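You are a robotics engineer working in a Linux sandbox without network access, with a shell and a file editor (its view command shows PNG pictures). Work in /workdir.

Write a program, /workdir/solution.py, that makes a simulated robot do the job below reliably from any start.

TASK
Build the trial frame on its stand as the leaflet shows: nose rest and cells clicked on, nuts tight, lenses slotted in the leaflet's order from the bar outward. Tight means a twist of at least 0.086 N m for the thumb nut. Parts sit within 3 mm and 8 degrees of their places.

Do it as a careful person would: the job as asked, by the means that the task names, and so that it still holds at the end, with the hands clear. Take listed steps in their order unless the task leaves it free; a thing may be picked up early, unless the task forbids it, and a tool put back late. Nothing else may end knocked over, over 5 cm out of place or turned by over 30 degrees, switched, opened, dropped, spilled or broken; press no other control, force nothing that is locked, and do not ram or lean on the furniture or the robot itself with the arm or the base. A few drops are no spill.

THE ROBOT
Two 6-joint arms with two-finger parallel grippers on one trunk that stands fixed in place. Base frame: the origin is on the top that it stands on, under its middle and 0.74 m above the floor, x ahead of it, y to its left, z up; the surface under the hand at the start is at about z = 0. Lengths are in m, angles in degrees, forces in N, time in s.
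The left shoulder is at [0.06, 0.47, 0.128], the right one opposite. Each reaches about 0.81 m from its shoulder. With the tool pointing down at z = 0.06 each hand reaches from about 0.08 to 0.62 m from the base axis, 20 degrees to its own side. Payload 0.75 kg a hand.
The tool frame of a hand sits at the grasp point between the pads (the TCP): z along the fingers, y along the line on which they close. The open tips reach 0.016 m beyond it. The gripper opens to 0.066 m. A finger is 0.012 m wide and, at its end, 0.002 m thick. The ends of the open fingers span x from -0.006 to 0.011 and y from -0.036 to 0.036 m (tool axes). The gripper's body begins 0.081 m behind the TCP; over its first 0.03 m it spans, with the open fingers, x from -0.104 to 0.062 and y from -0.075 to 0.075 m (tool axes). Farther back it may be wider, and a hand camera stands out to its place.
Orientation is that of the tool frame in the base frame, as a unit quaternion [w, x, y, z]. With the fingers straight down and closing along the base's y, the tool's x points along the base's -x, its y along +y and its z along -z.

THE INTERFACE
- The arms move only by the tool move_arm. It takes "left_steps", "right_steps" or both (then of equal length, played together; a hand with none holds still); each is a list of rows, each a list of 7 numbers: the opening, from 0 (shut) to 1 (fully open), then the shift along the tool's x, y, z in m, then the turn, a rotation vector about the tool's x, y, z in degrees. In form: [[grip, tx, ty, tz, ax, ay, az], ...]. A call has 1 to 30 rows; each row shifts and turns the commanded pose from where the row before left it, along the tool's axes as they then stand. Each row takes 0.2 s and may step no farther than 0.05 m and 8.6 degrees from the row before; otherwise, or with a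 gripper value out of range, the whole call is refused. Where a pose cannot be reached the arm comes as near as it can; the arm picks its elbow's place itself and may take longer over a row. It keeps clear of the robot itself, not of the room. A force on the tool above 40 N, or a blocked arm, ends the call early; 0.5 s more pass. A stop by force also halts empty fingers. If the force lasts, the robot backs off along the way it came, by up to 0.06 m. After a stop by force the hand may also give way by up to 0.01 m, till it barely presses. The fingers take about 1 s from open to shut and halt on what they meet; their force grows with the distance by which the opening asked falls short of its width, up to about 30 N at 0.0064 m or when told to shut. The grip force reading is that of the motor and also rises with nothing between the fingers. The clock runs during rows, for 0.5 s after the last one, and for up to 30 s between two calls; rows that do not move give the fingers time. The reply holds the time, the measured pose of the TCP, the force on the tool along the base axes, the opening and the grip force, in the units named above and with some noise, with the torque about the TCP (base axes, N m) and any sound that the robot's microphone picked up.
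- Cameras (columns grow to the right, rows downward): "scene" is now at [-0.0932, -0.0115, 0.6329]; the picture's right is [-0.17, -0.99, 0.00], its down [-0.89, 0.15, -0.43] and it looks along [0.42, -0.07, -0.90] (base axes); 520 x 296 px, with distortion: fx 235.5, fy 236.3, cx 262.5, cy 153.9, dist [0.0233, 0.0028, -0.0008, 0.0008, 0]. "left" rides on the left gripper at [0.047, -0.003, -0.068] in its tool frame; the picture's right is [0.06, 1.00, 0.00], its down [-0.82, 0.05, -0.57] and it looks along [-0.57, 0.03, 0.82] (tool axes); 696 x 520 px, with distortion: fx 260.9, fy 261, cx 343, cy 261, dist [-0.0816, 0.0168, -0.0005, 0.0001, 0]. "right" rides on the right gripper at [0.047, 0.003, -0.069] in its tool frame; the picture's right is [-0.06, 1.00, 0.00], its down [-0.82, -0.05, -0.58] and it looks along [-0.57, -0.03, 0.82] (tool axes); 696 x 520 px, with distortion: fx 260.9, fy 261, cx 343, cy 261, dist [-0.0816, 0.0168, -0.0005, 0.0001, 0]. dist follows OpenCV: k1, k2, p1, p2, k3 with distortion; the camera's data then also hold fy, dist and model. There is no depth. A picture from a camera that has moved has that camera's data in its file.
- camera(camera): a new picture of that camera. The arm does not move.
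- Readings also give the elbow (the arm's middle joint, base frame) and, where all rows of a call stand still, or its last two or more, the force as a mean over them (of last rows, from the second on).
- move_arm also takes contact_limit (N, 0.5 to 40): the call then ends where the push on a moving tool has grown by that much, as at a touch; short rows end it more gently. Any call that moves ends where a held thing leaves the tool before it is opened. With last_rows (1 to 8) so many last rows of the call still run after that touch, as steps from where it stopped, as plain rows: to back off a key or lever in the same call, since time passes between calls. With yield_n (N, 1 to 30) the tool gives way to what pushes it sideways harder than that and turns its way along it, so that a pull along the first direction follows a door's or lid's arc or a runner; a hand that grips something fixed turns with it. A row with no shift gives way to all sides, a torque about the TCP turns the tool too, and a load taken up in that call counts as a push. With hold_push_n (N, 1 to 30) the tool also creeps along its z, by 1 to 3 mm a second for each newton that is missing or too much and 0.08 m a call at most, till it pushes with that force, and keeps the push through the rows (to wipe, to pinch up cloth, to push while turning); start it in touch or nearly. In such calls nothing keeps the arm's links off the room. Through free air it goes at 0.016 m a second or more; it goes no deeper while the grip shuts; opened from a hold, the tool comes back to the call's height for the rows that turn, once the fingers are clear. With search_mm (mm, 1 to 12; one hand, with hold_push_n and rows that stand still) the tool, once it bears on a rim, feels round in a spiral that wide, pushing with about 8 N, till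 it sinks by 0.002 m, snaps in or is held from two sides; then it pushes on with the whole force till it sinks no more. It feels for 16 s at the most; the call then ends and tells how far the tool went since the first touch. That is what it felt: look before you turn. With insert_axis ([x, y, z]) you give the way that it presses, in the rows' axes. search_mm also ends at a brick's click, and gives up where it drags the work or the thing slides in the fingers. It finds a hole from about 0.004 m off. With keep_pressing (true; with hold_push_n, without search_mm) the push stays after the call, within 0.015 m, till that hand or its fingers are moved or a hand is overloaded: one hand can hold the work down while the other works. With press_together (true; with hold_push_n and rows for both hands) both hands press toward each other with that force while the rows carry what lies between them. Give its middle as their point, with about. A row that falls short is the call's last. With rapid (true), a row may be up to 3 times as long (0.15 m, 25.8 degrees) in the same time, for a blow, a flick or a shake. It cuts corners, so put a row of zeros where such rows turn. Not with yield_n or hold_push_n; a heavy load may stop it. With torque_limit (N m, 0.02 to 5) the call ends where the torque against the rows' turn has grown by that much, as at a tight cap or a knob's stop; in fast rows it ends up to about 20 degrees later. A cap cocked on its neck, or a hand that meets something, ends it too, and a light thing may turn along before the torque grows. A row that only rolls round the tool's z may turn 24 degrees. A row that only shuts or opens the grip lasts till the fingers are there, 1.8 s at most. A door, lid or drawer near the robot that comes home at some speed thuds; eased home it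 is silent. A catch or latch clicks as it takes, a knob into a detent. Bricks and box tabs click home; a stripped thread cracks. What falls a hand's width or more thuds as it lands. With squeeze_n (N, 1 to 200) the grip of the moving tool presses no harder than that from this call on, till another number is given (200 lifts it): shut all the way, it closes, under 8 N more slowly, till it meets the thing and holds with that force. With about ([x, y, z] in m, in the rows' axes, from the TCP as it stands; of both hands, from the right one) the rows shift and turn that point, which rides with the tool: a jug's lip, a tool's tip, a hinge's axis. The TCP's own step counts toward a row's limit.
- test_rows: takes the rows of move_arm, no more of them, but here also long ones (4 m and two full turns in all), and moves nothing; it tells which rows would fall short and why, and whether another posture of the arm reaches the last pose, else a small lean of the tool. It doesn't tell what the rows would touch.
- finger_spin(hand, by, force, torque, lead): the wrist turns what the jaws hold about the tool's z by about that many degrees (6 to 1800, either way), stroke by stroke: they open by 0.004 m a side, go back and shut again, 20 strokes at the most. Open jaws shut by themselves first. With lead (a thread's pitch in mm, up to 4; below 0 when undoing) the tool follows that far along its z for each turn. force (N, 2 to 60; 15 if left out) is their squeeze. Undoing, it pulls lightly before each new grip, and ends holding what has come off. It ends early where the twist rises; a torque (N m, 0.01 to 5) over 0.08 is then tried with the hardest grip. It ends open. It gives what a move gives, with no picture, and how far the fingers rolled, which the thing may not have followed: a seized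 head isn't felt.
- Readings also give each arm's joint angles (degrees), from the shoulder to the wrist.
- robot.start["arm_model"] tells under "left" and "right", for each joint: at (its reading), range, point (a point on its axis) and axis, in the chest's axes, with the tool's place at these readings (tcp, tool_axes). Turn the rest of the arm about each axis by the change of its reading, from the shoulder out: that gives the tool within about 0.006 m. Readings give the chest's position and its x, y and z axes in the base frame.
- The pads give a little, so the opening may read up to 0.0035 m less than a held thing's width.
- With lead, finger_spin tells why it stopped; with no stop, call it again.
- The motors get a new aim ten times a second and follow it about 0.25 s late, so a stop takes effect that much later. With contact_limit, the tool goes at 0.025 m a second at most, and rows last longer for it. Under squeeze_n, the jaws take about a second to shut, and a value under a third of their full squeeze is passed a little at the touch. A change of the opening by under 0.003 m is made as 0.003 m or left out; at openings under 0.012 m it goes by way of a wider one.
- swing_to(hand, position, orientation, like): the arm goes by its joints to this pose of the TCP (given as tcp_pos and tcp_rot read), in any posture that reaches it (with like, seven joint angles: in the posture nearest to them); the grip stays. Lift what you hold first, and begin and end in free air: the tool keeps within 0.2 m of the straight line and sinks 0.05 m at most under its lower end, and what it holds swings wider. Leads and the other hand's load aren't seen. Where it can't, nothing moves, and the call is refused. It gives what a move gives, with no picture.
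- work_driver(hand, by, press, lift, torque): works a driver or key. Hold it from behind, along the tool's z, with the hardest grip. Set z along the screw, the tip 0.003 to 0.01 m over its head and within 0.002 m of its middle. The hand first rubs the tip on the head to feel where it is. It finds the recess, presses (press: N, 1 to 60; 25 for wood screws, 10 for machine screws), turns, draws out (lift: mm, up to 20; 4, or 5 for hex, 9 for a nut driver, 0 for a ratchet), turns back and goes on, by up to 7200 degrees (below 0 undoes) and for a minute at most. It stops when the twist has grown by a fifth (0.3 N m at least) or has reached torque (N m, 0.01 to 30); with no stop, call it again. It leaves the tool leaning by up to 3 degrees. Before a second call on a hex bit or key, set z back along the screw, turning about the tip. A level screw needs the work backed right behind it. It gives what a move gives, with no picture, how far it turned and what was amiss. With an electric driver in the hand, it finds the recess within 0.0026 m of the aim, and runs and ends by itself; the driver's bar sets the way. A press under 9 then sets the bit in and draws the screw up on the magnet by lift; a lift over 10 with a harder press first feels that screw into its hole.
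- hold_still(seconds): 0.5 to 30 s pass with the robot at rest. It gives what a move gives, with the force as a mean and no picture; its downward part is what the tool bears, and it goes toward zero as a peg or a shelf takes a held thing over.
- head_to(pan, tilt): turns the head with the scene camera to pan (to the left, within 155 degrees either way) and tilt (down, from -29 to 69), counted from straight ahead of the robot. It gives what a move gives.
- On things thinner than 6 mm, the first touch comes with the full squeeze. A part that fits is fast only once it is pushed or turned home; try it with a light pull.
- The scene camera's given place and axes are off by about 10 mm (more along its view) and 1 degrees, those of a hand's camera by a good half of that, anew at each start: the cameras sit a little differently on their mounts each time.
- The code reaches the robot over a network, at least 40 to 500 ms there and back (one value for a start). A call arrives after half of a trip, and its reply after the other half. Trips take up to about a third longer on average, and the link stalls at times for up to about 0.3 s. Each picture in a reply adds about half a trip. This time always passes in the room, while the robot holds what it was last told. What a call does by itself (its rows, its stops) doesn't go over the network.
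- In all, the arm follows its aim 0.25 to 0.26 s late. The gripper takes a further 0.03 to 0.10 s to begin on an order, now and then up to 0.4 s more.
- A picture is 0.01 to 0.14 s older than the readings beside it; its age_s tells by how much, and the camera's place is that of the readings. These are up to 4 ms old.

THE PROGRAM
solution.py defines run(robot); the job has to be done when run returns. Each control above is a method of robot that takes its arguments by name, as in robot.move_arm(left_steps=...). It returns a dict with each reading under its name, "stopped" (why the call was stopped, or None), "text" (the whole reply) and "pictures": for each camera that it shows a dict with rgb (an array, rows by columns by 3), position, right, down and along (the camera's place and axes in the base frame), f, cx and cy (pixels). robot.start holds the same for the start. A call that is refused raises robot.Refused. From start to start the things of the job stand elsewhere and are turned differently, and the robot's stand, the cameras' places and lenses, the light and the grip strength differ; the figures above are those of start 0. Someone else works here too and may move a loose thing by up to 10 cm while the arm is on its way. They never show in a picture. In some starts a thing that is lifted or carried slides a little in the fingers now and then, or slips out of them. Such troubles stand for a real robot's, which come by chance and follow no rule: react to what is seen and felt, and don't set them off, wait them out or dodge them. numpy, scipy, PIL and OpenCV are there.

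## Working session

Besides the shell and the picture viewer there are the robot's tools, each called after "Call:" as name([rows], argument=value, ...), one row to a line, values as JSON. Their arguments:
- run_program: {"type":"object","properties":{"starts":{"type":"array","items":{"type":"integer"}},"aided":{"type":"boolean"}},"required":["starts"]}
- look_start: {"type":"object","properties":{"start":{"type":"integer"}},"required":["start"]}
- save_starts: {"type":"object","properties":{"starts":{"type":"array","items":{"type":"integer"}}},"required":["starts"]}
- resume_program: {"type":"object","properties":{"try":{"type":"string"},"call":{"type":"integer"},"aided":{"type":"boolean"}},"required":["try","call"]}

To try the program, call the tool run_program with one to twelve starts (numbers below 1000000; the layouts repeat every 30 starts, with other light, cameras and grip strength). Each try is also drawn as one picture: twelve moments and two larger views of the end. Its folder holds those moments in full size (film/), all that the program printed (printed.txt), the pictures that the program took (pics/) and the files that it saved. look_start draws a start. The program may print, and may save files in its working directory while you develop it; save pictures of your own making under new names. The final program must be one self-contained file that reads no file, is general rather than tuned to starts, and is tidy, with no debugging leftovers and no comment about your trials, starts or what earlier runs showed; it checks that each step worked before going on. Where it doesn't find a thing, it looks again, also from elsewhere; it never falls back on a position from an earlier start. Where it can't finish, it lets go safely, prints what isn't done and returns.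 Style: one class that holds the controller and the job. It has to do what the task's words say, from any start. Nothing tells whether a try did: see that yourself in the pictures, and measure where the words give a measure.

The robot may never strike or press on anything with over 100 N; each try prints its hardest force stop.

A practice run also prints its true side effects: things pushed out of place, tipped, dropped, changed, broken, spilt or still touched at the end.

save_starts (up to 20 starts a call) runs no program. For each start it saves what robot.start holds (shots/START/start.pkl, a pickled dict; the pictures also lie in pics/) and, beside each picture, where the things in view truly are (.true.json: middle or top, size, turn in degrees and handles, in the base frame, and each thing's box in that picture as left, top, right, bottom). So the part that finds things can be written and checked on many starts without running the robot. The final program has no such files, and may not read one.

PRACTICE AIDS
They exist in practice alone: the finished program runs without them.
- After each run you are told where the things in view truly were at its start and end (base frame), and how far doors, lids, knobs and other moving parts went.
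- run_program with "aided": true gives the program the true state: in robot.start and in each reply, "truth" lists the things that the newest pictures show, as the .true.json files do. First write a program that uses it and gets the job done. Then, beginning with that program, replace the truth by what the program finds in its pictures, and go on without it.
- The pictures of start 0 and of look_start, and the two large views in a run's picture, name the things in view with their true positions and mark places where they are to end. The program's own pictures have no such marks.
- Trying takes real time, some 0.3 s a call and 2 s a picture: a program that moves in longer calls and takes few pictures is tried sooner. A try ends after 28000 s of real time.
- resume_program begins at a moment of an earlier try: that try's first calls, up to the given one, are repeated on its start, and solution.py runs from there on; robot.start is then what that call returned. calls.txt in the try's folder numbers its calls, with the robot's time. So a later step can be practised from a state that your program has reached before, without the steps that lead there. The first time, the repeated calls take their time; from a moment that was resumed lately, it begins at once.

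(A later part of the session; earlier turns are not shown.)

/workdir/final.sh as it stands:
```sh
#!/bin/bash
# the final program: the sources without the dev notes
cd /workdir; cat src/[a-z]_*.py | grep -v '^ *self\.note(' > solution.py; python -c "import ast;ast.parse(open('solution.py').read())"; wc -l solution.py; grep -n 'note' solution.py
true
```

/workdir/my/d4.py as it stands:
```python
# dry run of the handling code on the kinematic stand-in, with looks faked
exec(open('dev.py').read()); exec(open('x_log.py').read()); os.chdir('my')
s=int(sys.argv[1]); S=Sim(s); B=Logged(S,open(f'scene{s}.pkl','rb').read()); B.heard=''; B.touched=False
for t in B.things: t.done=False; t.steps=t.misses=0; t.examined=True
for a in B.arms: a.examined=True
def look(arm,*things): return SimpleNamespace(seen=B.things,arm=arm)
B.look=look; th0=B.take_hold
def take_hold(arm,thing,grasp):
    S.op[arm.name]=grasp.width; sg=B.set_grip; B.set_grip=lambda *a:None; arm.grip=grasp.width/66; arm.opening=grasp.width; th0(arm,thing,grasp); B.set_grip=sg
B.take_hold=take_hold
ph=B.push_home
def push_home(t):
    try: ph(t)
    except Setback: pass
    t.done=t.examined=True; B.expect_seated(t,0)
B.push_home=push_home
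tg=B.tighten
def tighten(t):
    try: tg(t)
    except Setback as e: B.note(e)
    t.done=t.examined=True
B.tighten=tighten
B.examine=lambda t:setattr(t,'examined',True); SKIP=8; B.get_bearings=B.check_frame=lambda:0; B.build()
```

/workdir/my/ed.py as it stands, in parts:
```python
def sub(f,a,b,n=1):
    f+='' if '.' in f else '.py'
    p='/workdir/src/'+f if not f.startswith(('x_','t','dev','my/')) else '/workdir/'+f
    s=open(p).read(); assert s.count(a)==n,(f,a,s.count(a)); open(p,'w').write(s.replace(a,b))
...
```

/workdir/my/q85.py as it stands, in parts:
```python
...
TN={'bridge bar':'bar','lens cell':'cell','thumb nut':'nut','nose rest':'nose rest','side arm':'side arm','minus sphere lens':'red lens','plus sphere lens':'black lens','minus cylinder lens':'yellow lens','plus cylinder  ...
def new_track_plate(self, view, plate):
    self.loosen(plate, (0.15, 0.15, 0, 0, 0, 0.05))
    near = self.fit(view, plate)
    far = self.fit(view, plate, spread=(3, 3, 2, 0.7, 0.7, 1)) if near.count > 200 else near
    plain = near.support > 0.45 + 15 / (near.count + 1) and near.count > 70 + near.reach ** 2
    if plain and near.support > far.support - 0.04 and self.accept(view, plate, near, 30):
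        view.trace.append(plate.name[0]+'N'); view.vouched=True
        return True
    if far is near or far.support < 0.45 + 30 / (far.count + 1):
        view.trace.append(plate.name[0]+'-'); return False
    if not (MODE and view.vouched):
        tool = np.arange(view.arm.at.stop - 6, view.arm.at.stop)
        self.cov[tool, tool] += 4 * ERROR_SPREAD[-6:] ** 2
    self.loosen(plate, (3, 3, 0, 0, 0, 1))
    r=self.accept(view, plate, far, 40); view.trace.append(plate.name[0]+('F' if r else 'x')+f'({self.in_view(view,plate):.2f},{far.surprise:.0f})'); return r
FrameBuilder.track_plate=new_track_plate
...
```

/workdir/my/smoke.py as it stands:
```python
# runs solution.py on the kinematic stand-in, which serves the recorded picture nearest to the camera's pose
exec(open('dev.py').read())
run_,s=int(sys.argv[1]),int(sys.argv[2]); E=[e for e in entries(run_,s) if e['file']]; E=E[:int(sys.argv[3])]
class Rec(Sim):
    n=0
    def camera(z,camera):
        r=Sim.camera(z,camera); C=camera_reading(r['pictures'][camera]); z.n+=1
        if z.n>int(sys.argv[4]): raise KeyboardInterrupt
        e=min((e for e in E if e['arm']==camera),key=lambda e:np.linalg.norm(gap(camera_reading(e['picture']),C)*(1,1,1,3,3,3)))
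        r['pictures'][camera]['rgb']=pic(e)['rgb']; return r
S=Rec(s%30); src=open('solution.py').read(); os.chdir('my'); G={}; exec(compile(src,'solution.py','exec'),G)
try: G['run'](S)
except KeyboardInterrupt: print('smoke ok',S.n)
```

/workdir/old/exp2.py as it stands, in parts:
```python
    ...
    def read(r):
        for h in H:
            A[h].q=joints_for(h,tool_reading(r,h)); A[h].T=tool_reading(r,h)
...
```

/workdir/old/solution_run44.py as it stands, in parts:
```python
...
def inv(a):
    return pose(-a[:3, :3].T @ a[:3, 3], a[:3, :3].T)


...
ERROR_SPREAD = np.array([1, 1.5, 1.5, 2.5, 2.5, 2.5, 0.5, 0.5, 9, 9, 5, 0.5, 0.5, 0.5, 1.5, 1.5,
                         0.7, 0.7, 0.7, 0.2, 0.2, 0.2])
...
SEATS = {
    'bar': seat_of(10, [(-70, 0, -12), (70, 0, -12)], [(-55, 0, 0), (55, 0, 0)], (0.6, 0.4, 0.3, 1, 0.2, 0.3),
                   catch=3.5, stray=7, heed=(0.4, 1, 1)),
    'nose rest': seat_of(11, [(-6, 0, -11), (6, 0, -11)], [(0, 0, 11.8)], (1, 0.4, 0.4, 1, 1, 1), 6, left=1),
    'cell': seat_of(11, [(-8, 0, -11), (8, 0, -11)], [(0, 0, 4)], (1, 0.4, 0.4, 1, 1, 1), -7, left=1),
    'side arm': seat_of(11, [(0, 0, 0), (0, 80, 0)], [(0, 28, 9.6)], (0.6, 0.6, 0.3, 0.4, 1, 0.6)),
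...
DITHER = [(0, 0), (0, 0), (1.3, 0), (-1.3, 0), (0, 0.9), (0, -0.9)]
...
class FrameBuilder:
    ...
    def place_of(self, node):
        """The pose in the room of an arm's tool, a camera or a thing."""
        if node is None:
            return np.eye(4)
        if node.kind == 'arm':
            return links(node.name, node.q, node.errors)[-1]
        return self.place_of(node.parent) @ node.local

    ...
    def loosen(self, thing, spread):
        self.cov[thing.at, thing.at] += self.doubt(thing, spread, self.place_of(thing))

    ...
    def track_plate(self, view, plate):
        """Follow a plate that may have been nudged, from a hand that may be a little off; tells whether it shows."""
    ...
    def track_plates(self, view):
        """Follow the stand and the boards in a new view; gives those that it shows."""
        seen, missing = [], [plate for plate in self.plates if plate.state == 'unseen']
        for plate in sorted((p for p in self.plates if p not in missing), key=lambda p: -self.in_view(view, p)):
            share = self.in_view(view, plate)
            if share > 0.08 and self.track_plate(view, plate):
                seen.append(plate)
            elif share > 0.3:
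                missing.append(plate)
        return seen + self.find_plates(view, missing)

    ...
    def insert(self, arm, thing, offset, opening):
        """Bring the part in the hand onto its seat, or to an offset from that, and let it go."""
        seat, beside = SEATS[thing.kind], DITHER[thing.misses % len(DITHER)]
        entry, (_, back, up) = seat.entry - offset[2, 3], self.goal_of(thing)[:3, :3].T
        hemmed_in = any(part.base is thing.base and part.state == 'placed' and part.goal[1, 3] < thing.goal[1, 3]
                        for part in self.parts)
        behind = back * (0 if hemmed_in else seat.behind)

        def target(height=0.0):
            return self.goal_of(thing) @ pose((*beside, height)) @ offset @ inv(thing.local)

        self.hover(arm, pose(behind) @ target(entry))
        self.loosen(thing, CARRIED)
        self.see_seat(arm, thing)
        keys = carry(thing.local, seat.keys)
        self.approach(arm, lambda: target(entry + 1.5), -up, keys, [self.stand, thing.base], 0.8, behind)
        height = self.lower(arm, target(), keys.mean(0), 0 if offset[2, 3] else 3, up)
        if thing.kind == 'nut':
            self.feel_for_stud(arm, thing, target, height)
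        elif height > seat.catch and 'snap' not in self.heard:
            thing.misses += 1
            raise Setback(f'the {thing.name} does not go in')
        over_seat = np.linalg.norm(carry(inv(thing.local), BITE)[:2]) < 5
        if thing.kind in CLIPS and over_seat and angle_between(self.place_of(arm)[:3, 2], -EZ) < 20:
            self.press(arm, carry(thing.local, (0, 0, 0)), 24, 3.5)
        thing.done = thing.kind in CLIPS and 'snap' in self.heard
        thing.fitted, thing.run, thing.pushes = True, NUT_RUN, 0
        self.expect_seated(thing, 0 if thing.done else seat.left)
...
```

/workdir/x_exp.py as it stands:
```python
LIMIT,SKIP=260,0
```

```bash
cd /workdir/my && python - <<'EOF'
import re,numpy as np
for f in 'q85a.txt','q85b.txt':
    O=[];N=[]
    for l in open(f):
        if l.startswith('45'): continue
        p=l.split('|')
        if len(p)<3: print(l); continue
        a=re.findall(r'\[([^\]]*)\]',p[1]); b=re.findall(r'\[([^\]]*)\]',p[2])
        if not a or not b: print(l.strip()); continue
        O.append(np.array(a[0].split(),float)); N.append(np.array(b[0].split(),float))
        if f=='q85b.txt' and max(abs(O[-1]).max(),abs(N[-1]).max())>1.4: print(l.strip())
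    O,N=np.array(O),np.array(N); print(f,len(O),'rms old',np.sqrt((O**2).mean(0)).round(2),'new',np.sqrt((N**2).mean(0)).round(2),'max',abs(O).max(0),abs(N).max(0))
EOF
cd ..; grep -n "misses" src/*.py; grep -n "def make_view" -A22 src/c_vision.py src/a_geom.py | head -40; grep -n "track_plate\b\|track_plate(" src/*.py; cat my/ed.py
```

```text
q85a.txt 53 rms old [0.51 0.49 0.98] new [0.48 0.24 0.78] max [1.4 3.  3.4] [1.3 0.6 2.7]
37 101 104 approach s | old lN sN pF(0.10,21) [-0.9 -0.1  0.2] - | new pF(0.10,23) [-0.8 -0.  -1.7] -
37 102 15 approach s | old lN sN pF(0.14,17) [-0.1 -0.1  2.5] [-0.4  0.   4.1] | new pF(0.14,20) [-0.   0.1  0. ] [-0.3  0.3  1.6]
37 102 38 approach s | old sN lN pF(0.12,15) [-0.1 -0.5  2.9] [-0.5 -0.9  3.2] | new pF(0.11,20) [0.1 0.  0.2] [-0.4 -0.2  0.4]
37 102 143 pick l | old lN sF(0.14,18) [-1.2  0.3  1.9] - | new sF(0.14,21) [-1.2  0.3 -0.1] -
37 102 158 pick l | old lN sF(0.13,21) [-1.4 -0.   1.6] - | new sF(0.13,27) [-1.3 -0.2 -0.7] -
37 102 175 approach s | old lN sN pF(0.09,9) [0.  0.1 2.1] [-1.  -0.4  2.8] | new pF(0.09,10) [0.1 0.4 0.3] [-1.  -0.   0.9]
37 104 116 advance s | old lN sF(0.21,20) [-0.8 -0.3 -2.6] - | new sF(0.20,40) [-2.  -0.9 -3.7] -
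37 105 148 approach l | old lN sF(0.14,17) [-0.4  0.2  1.5] - | new sF(0.14,21) [-0.6  0.1 -0.1] -
37 105 149 pick l | old lN sF(0.14,13) [-0.7 -0.2  1.8] - | new sF(0.14,18) [-0.8 -0.2  0.1] -
37 107 36 pick p | old pN sF(0.14,5) [-0.4  0.2  2.3] - | new sF(0.13,12) [-0.2  0.2  0.3] -
37 113 165 see_seat s | old lN sN pF(0.12,8) [-0.4  0.1  1.5] [ 1.6 -0.3  1.6] | new pF(0.12,8) [-0.5  0.3  0. ] [1.6 0.  0. ]
37 127 57 hand_ove s | old pN sN lF(0.12,9) [-0.7  0.1  2.1] [-1.4 -0.1  2.9] | new lF(0.12,10) [-0.6  0.7  0.8] [-1.3 -0.   1.1]
37 127 90 approach s | old sN l- pF(0.08,20) [-0.4 -0.   1.8] [-0.4 -0.4  1.6] | new pF(0.08,22) [-0.4 -0.  -0.4] [-0.5 -0.4 -0.6]
q85b.txt 73 rms old [0.57 0.18 1.03] new [0.58 0.23 0.74] max [1.4 0.5 2.9] [2.  0.9 3.7]
src/f_control.py:45:                     steps=0, misses=0, pushes=0, reviews=0, impasses=0)
src/k_hands.py:231:        seat, beside = SEATS[thing.kind], DITHER[thing.misses % len(DITHER)]
src/k_hands.py:249:            thing.misses += 1
src/c_vision.py:36:def make_view(picture, white):
src/c_vision.py-37-    """A picture of a hand camera, with the maps that the fitting needs."""
src/c_vision.py-38-    raw = cv2.GaussianBlur(np.float32(picture['rgb']), (0, 0), 0.6)
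src/c_vision.py-39-    image = raw * np.float32(130 / white)
src/c_vision.py-40-    grey = image.mean(2, keepdims=True)
src/c_vision.py-41-    vivid = grey + 1.6 * (image - grey)
src/c_vision.py-42-    warm, green = colour_ratios(image)
src/c_vision.py-43-    return SimpleNamespace(
src/c_vision.py-44-        focal=np.array([picture['f'], picture.get('fy', picture['f'])]),
src/c_vision.py-45-        centre=np.array([picture['cx'], picture['cy']]), dist=np.array(picture.get('dist', np.zeros(5)), float),
src/c_vision.py-46-        size=np.array(image.shape[1::-1]), grey=grey[..., 0], paints={}, pose=np.eye(4),
src/c_vision.py-47-        slope_x=cv2.Scharr(vivid, -1, 1, 0, scale=1 / 32), slope_y=cv2.Scharr(vivid, -1, 0, 1, scale=1 / 32),
src/c_vision.py-48-        hue=np.degrees(np.arctan2(green, warm)), strength=np.hypot(warm, green),
src/c_vision.py-49-        glare=ramp(raw[..., 0], 238, 250) * ramp(raw[..., 1], 205, 230), clear=np.ones(raw.shape[:2], np.float32))
src/c_vision.py-50-
src/c_vision.py-51-
src/c_vision.py-52-def paint(view, name):
src/c_vision.py-53-    """For each pixel, how well it agrees with a material (0 to 1)."""
src/c_vision.py-54-    if name not in view.paints:
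src/c_vision.py-55-        if name in PAINTS:
src/c_vision.py-56-            hue, leeway, least, most = PAINTS[name]
src/c_vision.py-57-            leeway = leeway + 20 * ramp(view.grey, 24, 10)
src/c_vision.py-58-            out = (ramp(np.abs(wrap(view.hue - hue)), 1.5 * leeway, 0.7 * leeway)
src/g_look.py:103:    def track_plate(self, view, plate):
src/g_look.py:128:            if share > 0.08 and self.track_plate(view, plate):
def sub(f,a,b,n=1):
    f+='' if '.' in f else '.py'
    p='/workdir/src/'+f if not f.startswith(('x_','t','dev','my/')) else '/workdir/'+f
    s=open(p).read(); assert s.count(a)==n,(f,a,s.count(a)); open(p,'w').write(s.replace(a,b))
def fn(f,name,new):
    "replace a def (method or function) by new text; empty text deletes it"
    import re
    p='/workdir/src/'+f+('' if '.' in f else '.py'); s=open(p).read()
    m=re.search(r'^( *)(@functools.cache\n)?def '+name+r'\(.*?(?=^\1(?:def |# --|@|class |[A-Z_]+ = |# [A-Z])|^def |\Z)',s,re.S|re.M); assert m,(f,name)
    tail=m[0][len(m[0].rstrip('\n')):]
    open(p,'w').write(s[:m.start()]+(new.strip('\n')+tail if new.strip() else '')+s[m.end():])
```

```bash
cd /workdir && cd my && python - <<'EOF'
from ed import *
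sub('g_look','''    def track_plate(self, view, plate):
        """Follow a plate that may have been nudged, from a hand that may be a little off; tells whether it shows."""
''','''    def track_plate(self, view, plate, nearest):
        """Follow a plate that may have been nudged; tells whether it shows.

        Where it is not quite as expected and no nearer plate has shown, the hand may be a little off as well.
        """
''')
sub('g_look','''        tool = np.arange(view.arm.at.stop - 6, view.arm.at.stop)
        self.cov[tool, tool] += 4 * ERROR_SPREAD[-6:] ** 2
        self.loosen(plate, (3, 3, 0, 0, 0, 1))
''','''        if nearest:
            tool = np.arange(view.arm.at.stop - 6, view.arm.at.stop)
            self.cov[tool, tool] += 4 * ERROR_SPREAD[-6:] ** 2
        self.loosen(plate, (3, 3, 0, 0, 0, 1))
''')
sub('g_look','''        """Follow the stand and the boards in a new view; gives those that it shows."""
''','''        """Follow the stand and the boards in a new view; gives those that it shows."""
        def away(plate):
            return np.linalg.norm((inv(self.place_of(view.arm)) @ self.place_of(plate))[:3, 3])

''')
sub('g_look','''self.track_plate(view, plate):
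''','''self.track_plate(view, plate, all(away(plate) < away(other) for other in seen)):
''')
sub('k_hands','''        """Bring the part in the hand onto its seat, or to an offset from that, and let it go."""
        seat, beside = SEATS[thing.kind], DITHER[thing.misses % len(DITHER)]
''','''        """Bring the part in the hand onto its seat, or to an offset from that, and let it go.

        If it has stayed too high wherever it was aimed, it is let go from a little higher and then looked at.
        """
        rounds, aim = divmod(thing.misses, len(DITHER))
        seat, beside = SEATS[thing.kind], DITHER[aim]
''')
sub('k_hands',"elif height > seat.catch and","elif height > seat.catch + 2 * rounds and")
EOF
python - <<'EOF'
s=open('/workdir/my/q85.py').read()
s=s.replace("def new_track_plate(self, view, plate):","def new_track_plate(self, view, plate, nearest):").replace("if not (MODE and view.vouched):","if nearest or not MODE:")
open('/workdir/my/q86.py','w').write(s)
EOF
(timeout 550 python q86.py 43,45 > q85a.txt 2>&1 &) ; timeout 550 python q86.py 37 > q85b.txt 2>&1; sleep 25
python - <<'EOF'
import re,numpy as np
for f in 'q85a.txt','q85b.txt':
    O=[];N=[]
    for l in open(f):
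        p=l.split('|')
        if len(p)<3: print(l); continue
        a=re.findall(r'\[([^\]]*)\]',p[1]); b=re.findall(r'\[([^\]]*)\]',p[2])
        if not a or not b: print(l.strip()); continue
        O.append(np.array(a[0].split(),float)); N.append(np.array(b[0].split(),float))
        if abs(N[-1]).max()>1.25: print(l.strip())
    O,N=np.array(O),np.array(N); print(f,len(O),'rms old',np.sqrt((O**2).mean(0)).round(2),'new',np.sqrt((N**2).mean(0)).round(2),'max',abs(O).max(0),abs(N).max(0))
EOF
```

```text
43 343 176 hand_ove s | old lN sF(0.54,3) [ 0.8 -0.7 -1.4] - | new sF(0.54,3) [ 0.8 -0.7 -1.4] -
43 344 132 approach s | old pN sN lF(0.12,28) [ 0.6 -0.2  0.2] - | new lF(0.12,29) [ 0.5 -0.2 -1.3] -
43 345 61 hand_ove s | old pN sN lF(0.12,4) [-1.4  0.2  1.2] [-0.1  0.5  2.8] | new lF(0.12,5) [-1.3  0.3  0.2] [-0.1  0.5  1.7]
43 346 74 see_seat s | old lN sF(0.37,4) [-1.1 -3.  -2.1] [0.2 0.2 2.2] | new sF(0.37,4) [-1.1 -3.  -2.1] [0.2 0.2 2.2]
q85a.txt 69 rms old [0.45 0.43 1.52] new [0.42 0.42 0.63] max [1.4 3.  3.4] [1.3 3.  2.1]
37 101 98 approach s | old lN sN pF(0.10,15) [-0.8  0.1  0. ] - | new pF(0.10,15) [-0.8  0.2 -1.3] -
37 101 101 approach s | old lN sN pF(0.10,17) [-0.7 -0.1  0.2] - | new pF(0.10,17) [-0.6 -0.1 -1.3] -
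37 101 104 approach s | old lN sN pF(0.10,21) [-0.9 -0.1  0.2] - | new pF(0.10,23) [-0.8 -0.  -1.7] -
37 102 158 pick l | old lN sF(0.13,21) [-1.4 -0.   1.6] - | new sF(0.13,27) [-1.3 -0.2 -0.7] -
37 104 116 advance s | old lN sF(0.21,20) [-0.8 -0.3 -2.6] - | new sF(0.21,20) [-0.8 -0.3 -2.6] -
37 113 157 pick l | old lN sF(0.14,13) [-1.2 -0.   1.2] - | new sF(0.14,18) [-1.3 -0.1 -0.3] -
37 127 96 approach s | old lN sN pF(0.11,21) [-0.8 -0.3  0.3] - | new pF(0.11,24) [-0.6 -0.4 -1.3] -
q85b.txt 73 rms old [0.57 0.18 1.03] new [0.53 0.19 0.67] max [1.4 0.5 2.9] [1.3 0.7 2.6]
```

```bash
cd /workdir && ./final.sh && python my/lint.py; python my/smoke.py 35 80 60 30 2>&1 | tail -5; (cd my; python d4.py 12 2>&1 | tail -5); echo 'LIMIT,SKIP=3200,0' > x_exp.py; ./build.sh x_log.py x_exp.py
```

```text
2677 solution.py
unused def __init__
unused arg doubt self
unused arg lead self
unused arg posture self
unused arg rests_of self
unused arg balls self
unused arg check self
default never overridden sample_edges spacing
default never overridden find_edges count
smoke ok 31
Traceback (most recent call last):
  File "/workdir/my/d4.py", line 2, in <module>
    exec(open('dev.py').read()); exec(open('x_log.py').read()); os.chdir('my')
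         ~~~~^^^^^^^^^^
FileNotFoundError: [Errno 2] No such file or directory: 'dev.py'
2784 solution.py
```

```bash
cd /workdir && python my/d4.py 12 2>&1 | tail -5
```

```text
(no output)
```

Call:
run_program(starts=[325], aided=true)

```text
start 325: the program ran to its end; ended at 1632 s after 1023 calls; force stops 0; side effects: none; picture: runs/046_start325/film.png
truly, at the start (base frame, m): trial frame stand middle [0.276, -0.073, 0.041], turned -22.0 degrees; bridge bar middle [0.388, -0.343, 0.032], turned -104.0 degrees; side arm middle [0.321, 0.233, 0.033], turned -90.0 degrees; side arm middle [0.321, 0.195, 0.033], turned -90.0 degrees; minus sphere lens middle [0.32, -0.325, 0.038], turned -104.0 degrees; plus sphere lens middle [0.276, -0.251, 0.038], turned -104.0 degrees; minus cylinder lens middle [0.247, -0.371, 0.038], turned -104.0 degrees; plus cylinder lens middle [0.335, -0.265, 0.038], turned -104.0 degrees; filter lens middle [0.262, -0.311, 0.038], turned -104.0 degrees; prism lens middle [0.306, -0.385, 0.038], turned -104.0 degrees; nose rest middle [0.275, 0.091, 0.016], turned -91.0 degrees; lens cell middle [0.407, 0.143, 0.028], turned -72.0 degrees; thumb nut middle [0.224, 0.194, 0.014], turned -44.0 degrees; lens cell middle [0.323, 0.098, 0.042], turned -90.0 degrees; thumb nut middle [0.227, 0.145, 0.014], turned 164.0 degrees; trial lens board middle [0.327, -0.329, 0.012], turned -104.0 degrees
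truly, at the end (base frame, m): trial frame stand middle [0.277, -0.072, 0.041], turned -22.0 degrees; bridge bar middle [0.265, -0.099, 0.076], turned -22.0 degrees; side arm middle [0.224, -0.014, 0.067], turned -22.0 degrees; side arm middle [0.354, -0.066, 0.067], turned -22.0 degrees; minus sphere lens middle [0.231, -0.099, 0.051], turned -22.0 degrees; plus sphere lens middle [0.291, -0.123, 0.051], turned -22.0 degrees; minus cylinder lens middle [0.227, -0.105, 0.051], turned -22.0 degrees; plus cylinder lens middle [0.289, -0.13, 0.051], turned -22.0 degrees; filter lens middle [0.225, -0.111, 0.051], turned -22.0 degrees; prism lens middle [0.284, -0.135, 0.051], turned -22.0 degrees; nose rest middle [0.267, -0.094, 0.062], turned -23.0 degrees; lens cell middle [0.291, -0.122, 0.048], turned -22.0 degrees; thumb nut middle [0.2, -0.073, 0.086], turned -7.0 degrees; lens cell middle [0.231, -0.098, 0.048], turned -22.0 degrees; thumb nut middle [0.33, -0.125, 0.086], turned -68.0 degrees; orange t-shirt middle [0.302, 0.387, 0.028], its own corners (two of the hem, then the upper outer ends) [[0.239, 0.405, 0.002], [0.268, 0.318, 0.002], [0.298, 0.291, 0.001], [0.258, 0.469, 0.001]], the middle of its top edge [0.402, 0.366, 0.002], 20% lying open
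```

```bash
cd /workdir && grep -E 'SETBACK|END|Traceback|final' runs/046_start325/log.txt | cut -c1-170; cat runs/046_start325/printed.txt | head; diff -rq src old/src_run44
```

```text
  1616 c1021  final bar True 0.55 732 [-0.3  0.4  0.8] 0.28 0.14
  1616 c1021  final nose rest True 0.56 361 [ 0.1 -0.1 -0.6] 1.40 0.03
  1616 c1021  final left cell True 0.49 845 [ 0.1 -0.3 -0.6] 1.91 0.15
  1616 c1021  final right cell True 0.57 823 [ 0.1 -0.3 -0.6] 1.65 -0.14
  1616 c1021  final left side arm True 0.65 239 [-0.4  0.4 -0.3] 1.05 0.99
  1616 c1021  final right side arm True 0.64 436 [0.1 0.4 0.8] 0.47 0.35
  1616 c1021  final left nut True 0.68 135 [-0.3  0.6  0.2] 1.91 1.69
  1616 c1021  final right nut True 0.64 112 [0.1 0.3 1. ] 1.40 -1.17
  1616 c1021  final red lens True 0.64 258 [ 0.5 -0.6  0.4] 0.72 1.26
  1616 c1021  final black lens True 0.57 264 [ 0.6 -0.7  0.1] 1.23 4.64
  1616 c1021  final yellow lens True 0.51 288 [-0.4 -0.9  0.4] 1.01 -1.39
  1616 c1021  final blue lens True 0.58 294 [ 0.1 -0.7  0.3] 0.94 4.33
  1616 c1021  final green lens True 0.55 324 [-1.1  0.5  0.5] 0.35 -1.04
  1616 c1021  final white lens True 0.51 343 [-0.9 -0.8  0.7] 0.45 -3.81
  1632 c1023 END
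Files src/g_look.py and old/src_run44/g_look.py differ
Files src/k_hands.py and old/src_run44/k_hands.py differ
```

View /workdir/runs/046_start325/film.png

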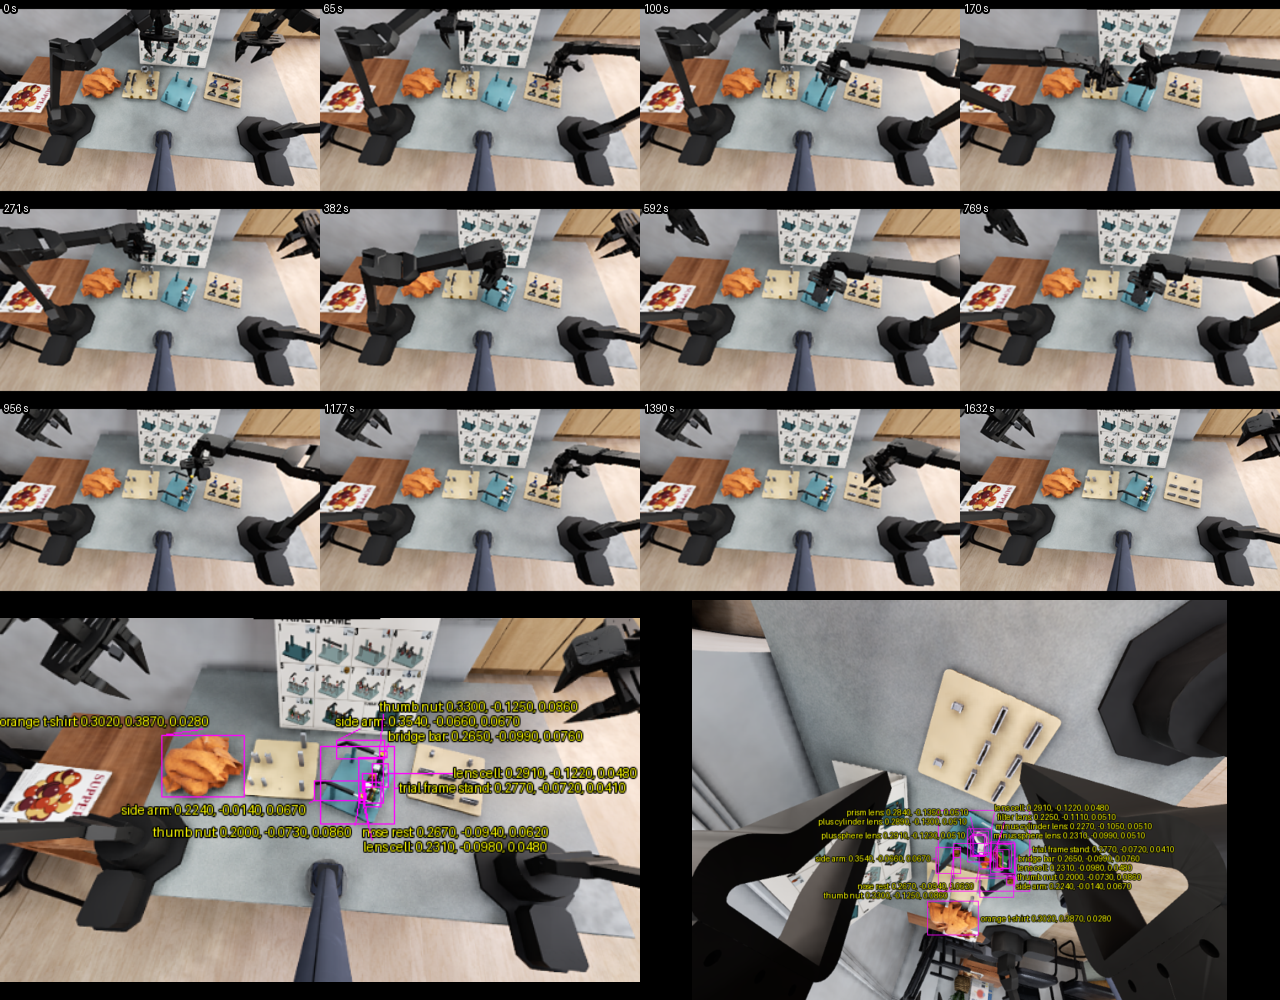

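```bash
cd /workdir && ./final.sh && cp solution.py old/solution_run47.py && rm -rf old/src_run47 && cp -r src old/src_run47 && diff old/solution_run44.py solution.py; grep -nE "open\(|pickle|truth|import " solution.py; ls runs | grep -oE 'start(355|366|368|370|312|314|315|317|318|319|321|323)$'
```

```text
2677 solution.py
1415,1416c1415,1419
<     def track_plate(self, view, plate):
<         """Follow a plate that may have been nudged, from a hand that may be a little off; tells whether it shows."""
---
>     def track_plate(self, view, plate, nearest):
>         """Follow a plate that may have been nudged; tells whether it shows.
> 
>         Where it is not quite as expected and no nearer plate has shown, the hand may be a little off as well.
>         """
1425,1426c1428,1430
<         tool = np.arange(view.arm.at.stop - 6, view.arm.at.stop)
<         self.cov[tool, tool] += 4 * ERROR_SPREAD[-6:] ** 2
---
>         if nearest:
>             tool = np.arange(view.arm.at.stop - 6, view.arm.at.stop)
>             self.cov[tool, tool] += 4 * ERROR_SPREAD[-6:] ** 2
1436a1441,1443
>         def away(plate):
>             return np.linalg.norm((inv(self.place_of(view.arm)) @ self.place_of(plate))[:3, 3])
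> 
1440c1447
<             if share > 0.08 and self.track_plate(view, plate):
---
>             if share > 0.08 and self.track_plate(view, plate, all(away(plate) < away(other) for other in seen)):
2310,2311c2317,2322
<         """Bring the part in the hand onto its seat, or to an offset from that, and let it go."""
<         seat, beside = SEATS[thing.kind], DITHER[thing.misses % len(DITHER)]
---
>         """Bring the part in the hand onto its seat, or to an offset from that, and let it go.
> 
>         If it has stayed too high wherever it was aimed, it is let go from a little higher and then looked at.
>         """
>         rounds, aim = divmod(thing.misses, len(DITHER))
>         seat, beside = SEATS[thing.kind], DITHER[aim]
2328c2339
<         elif height > seat.catch and 'snap' not in self.heard:
---
>         elif height > seat.catch + 2 * rounds and 'snap' not in self.heard:
7:import contextlib
8:import functools
9:import heapq
10:import itertools
11:import math
12:from types import SimpleNamespace
14:import cv2
15:import numpy as np
16:from scipy.spatial import ConvexHull
17:from scipy.spatial.transform import Rotation
```

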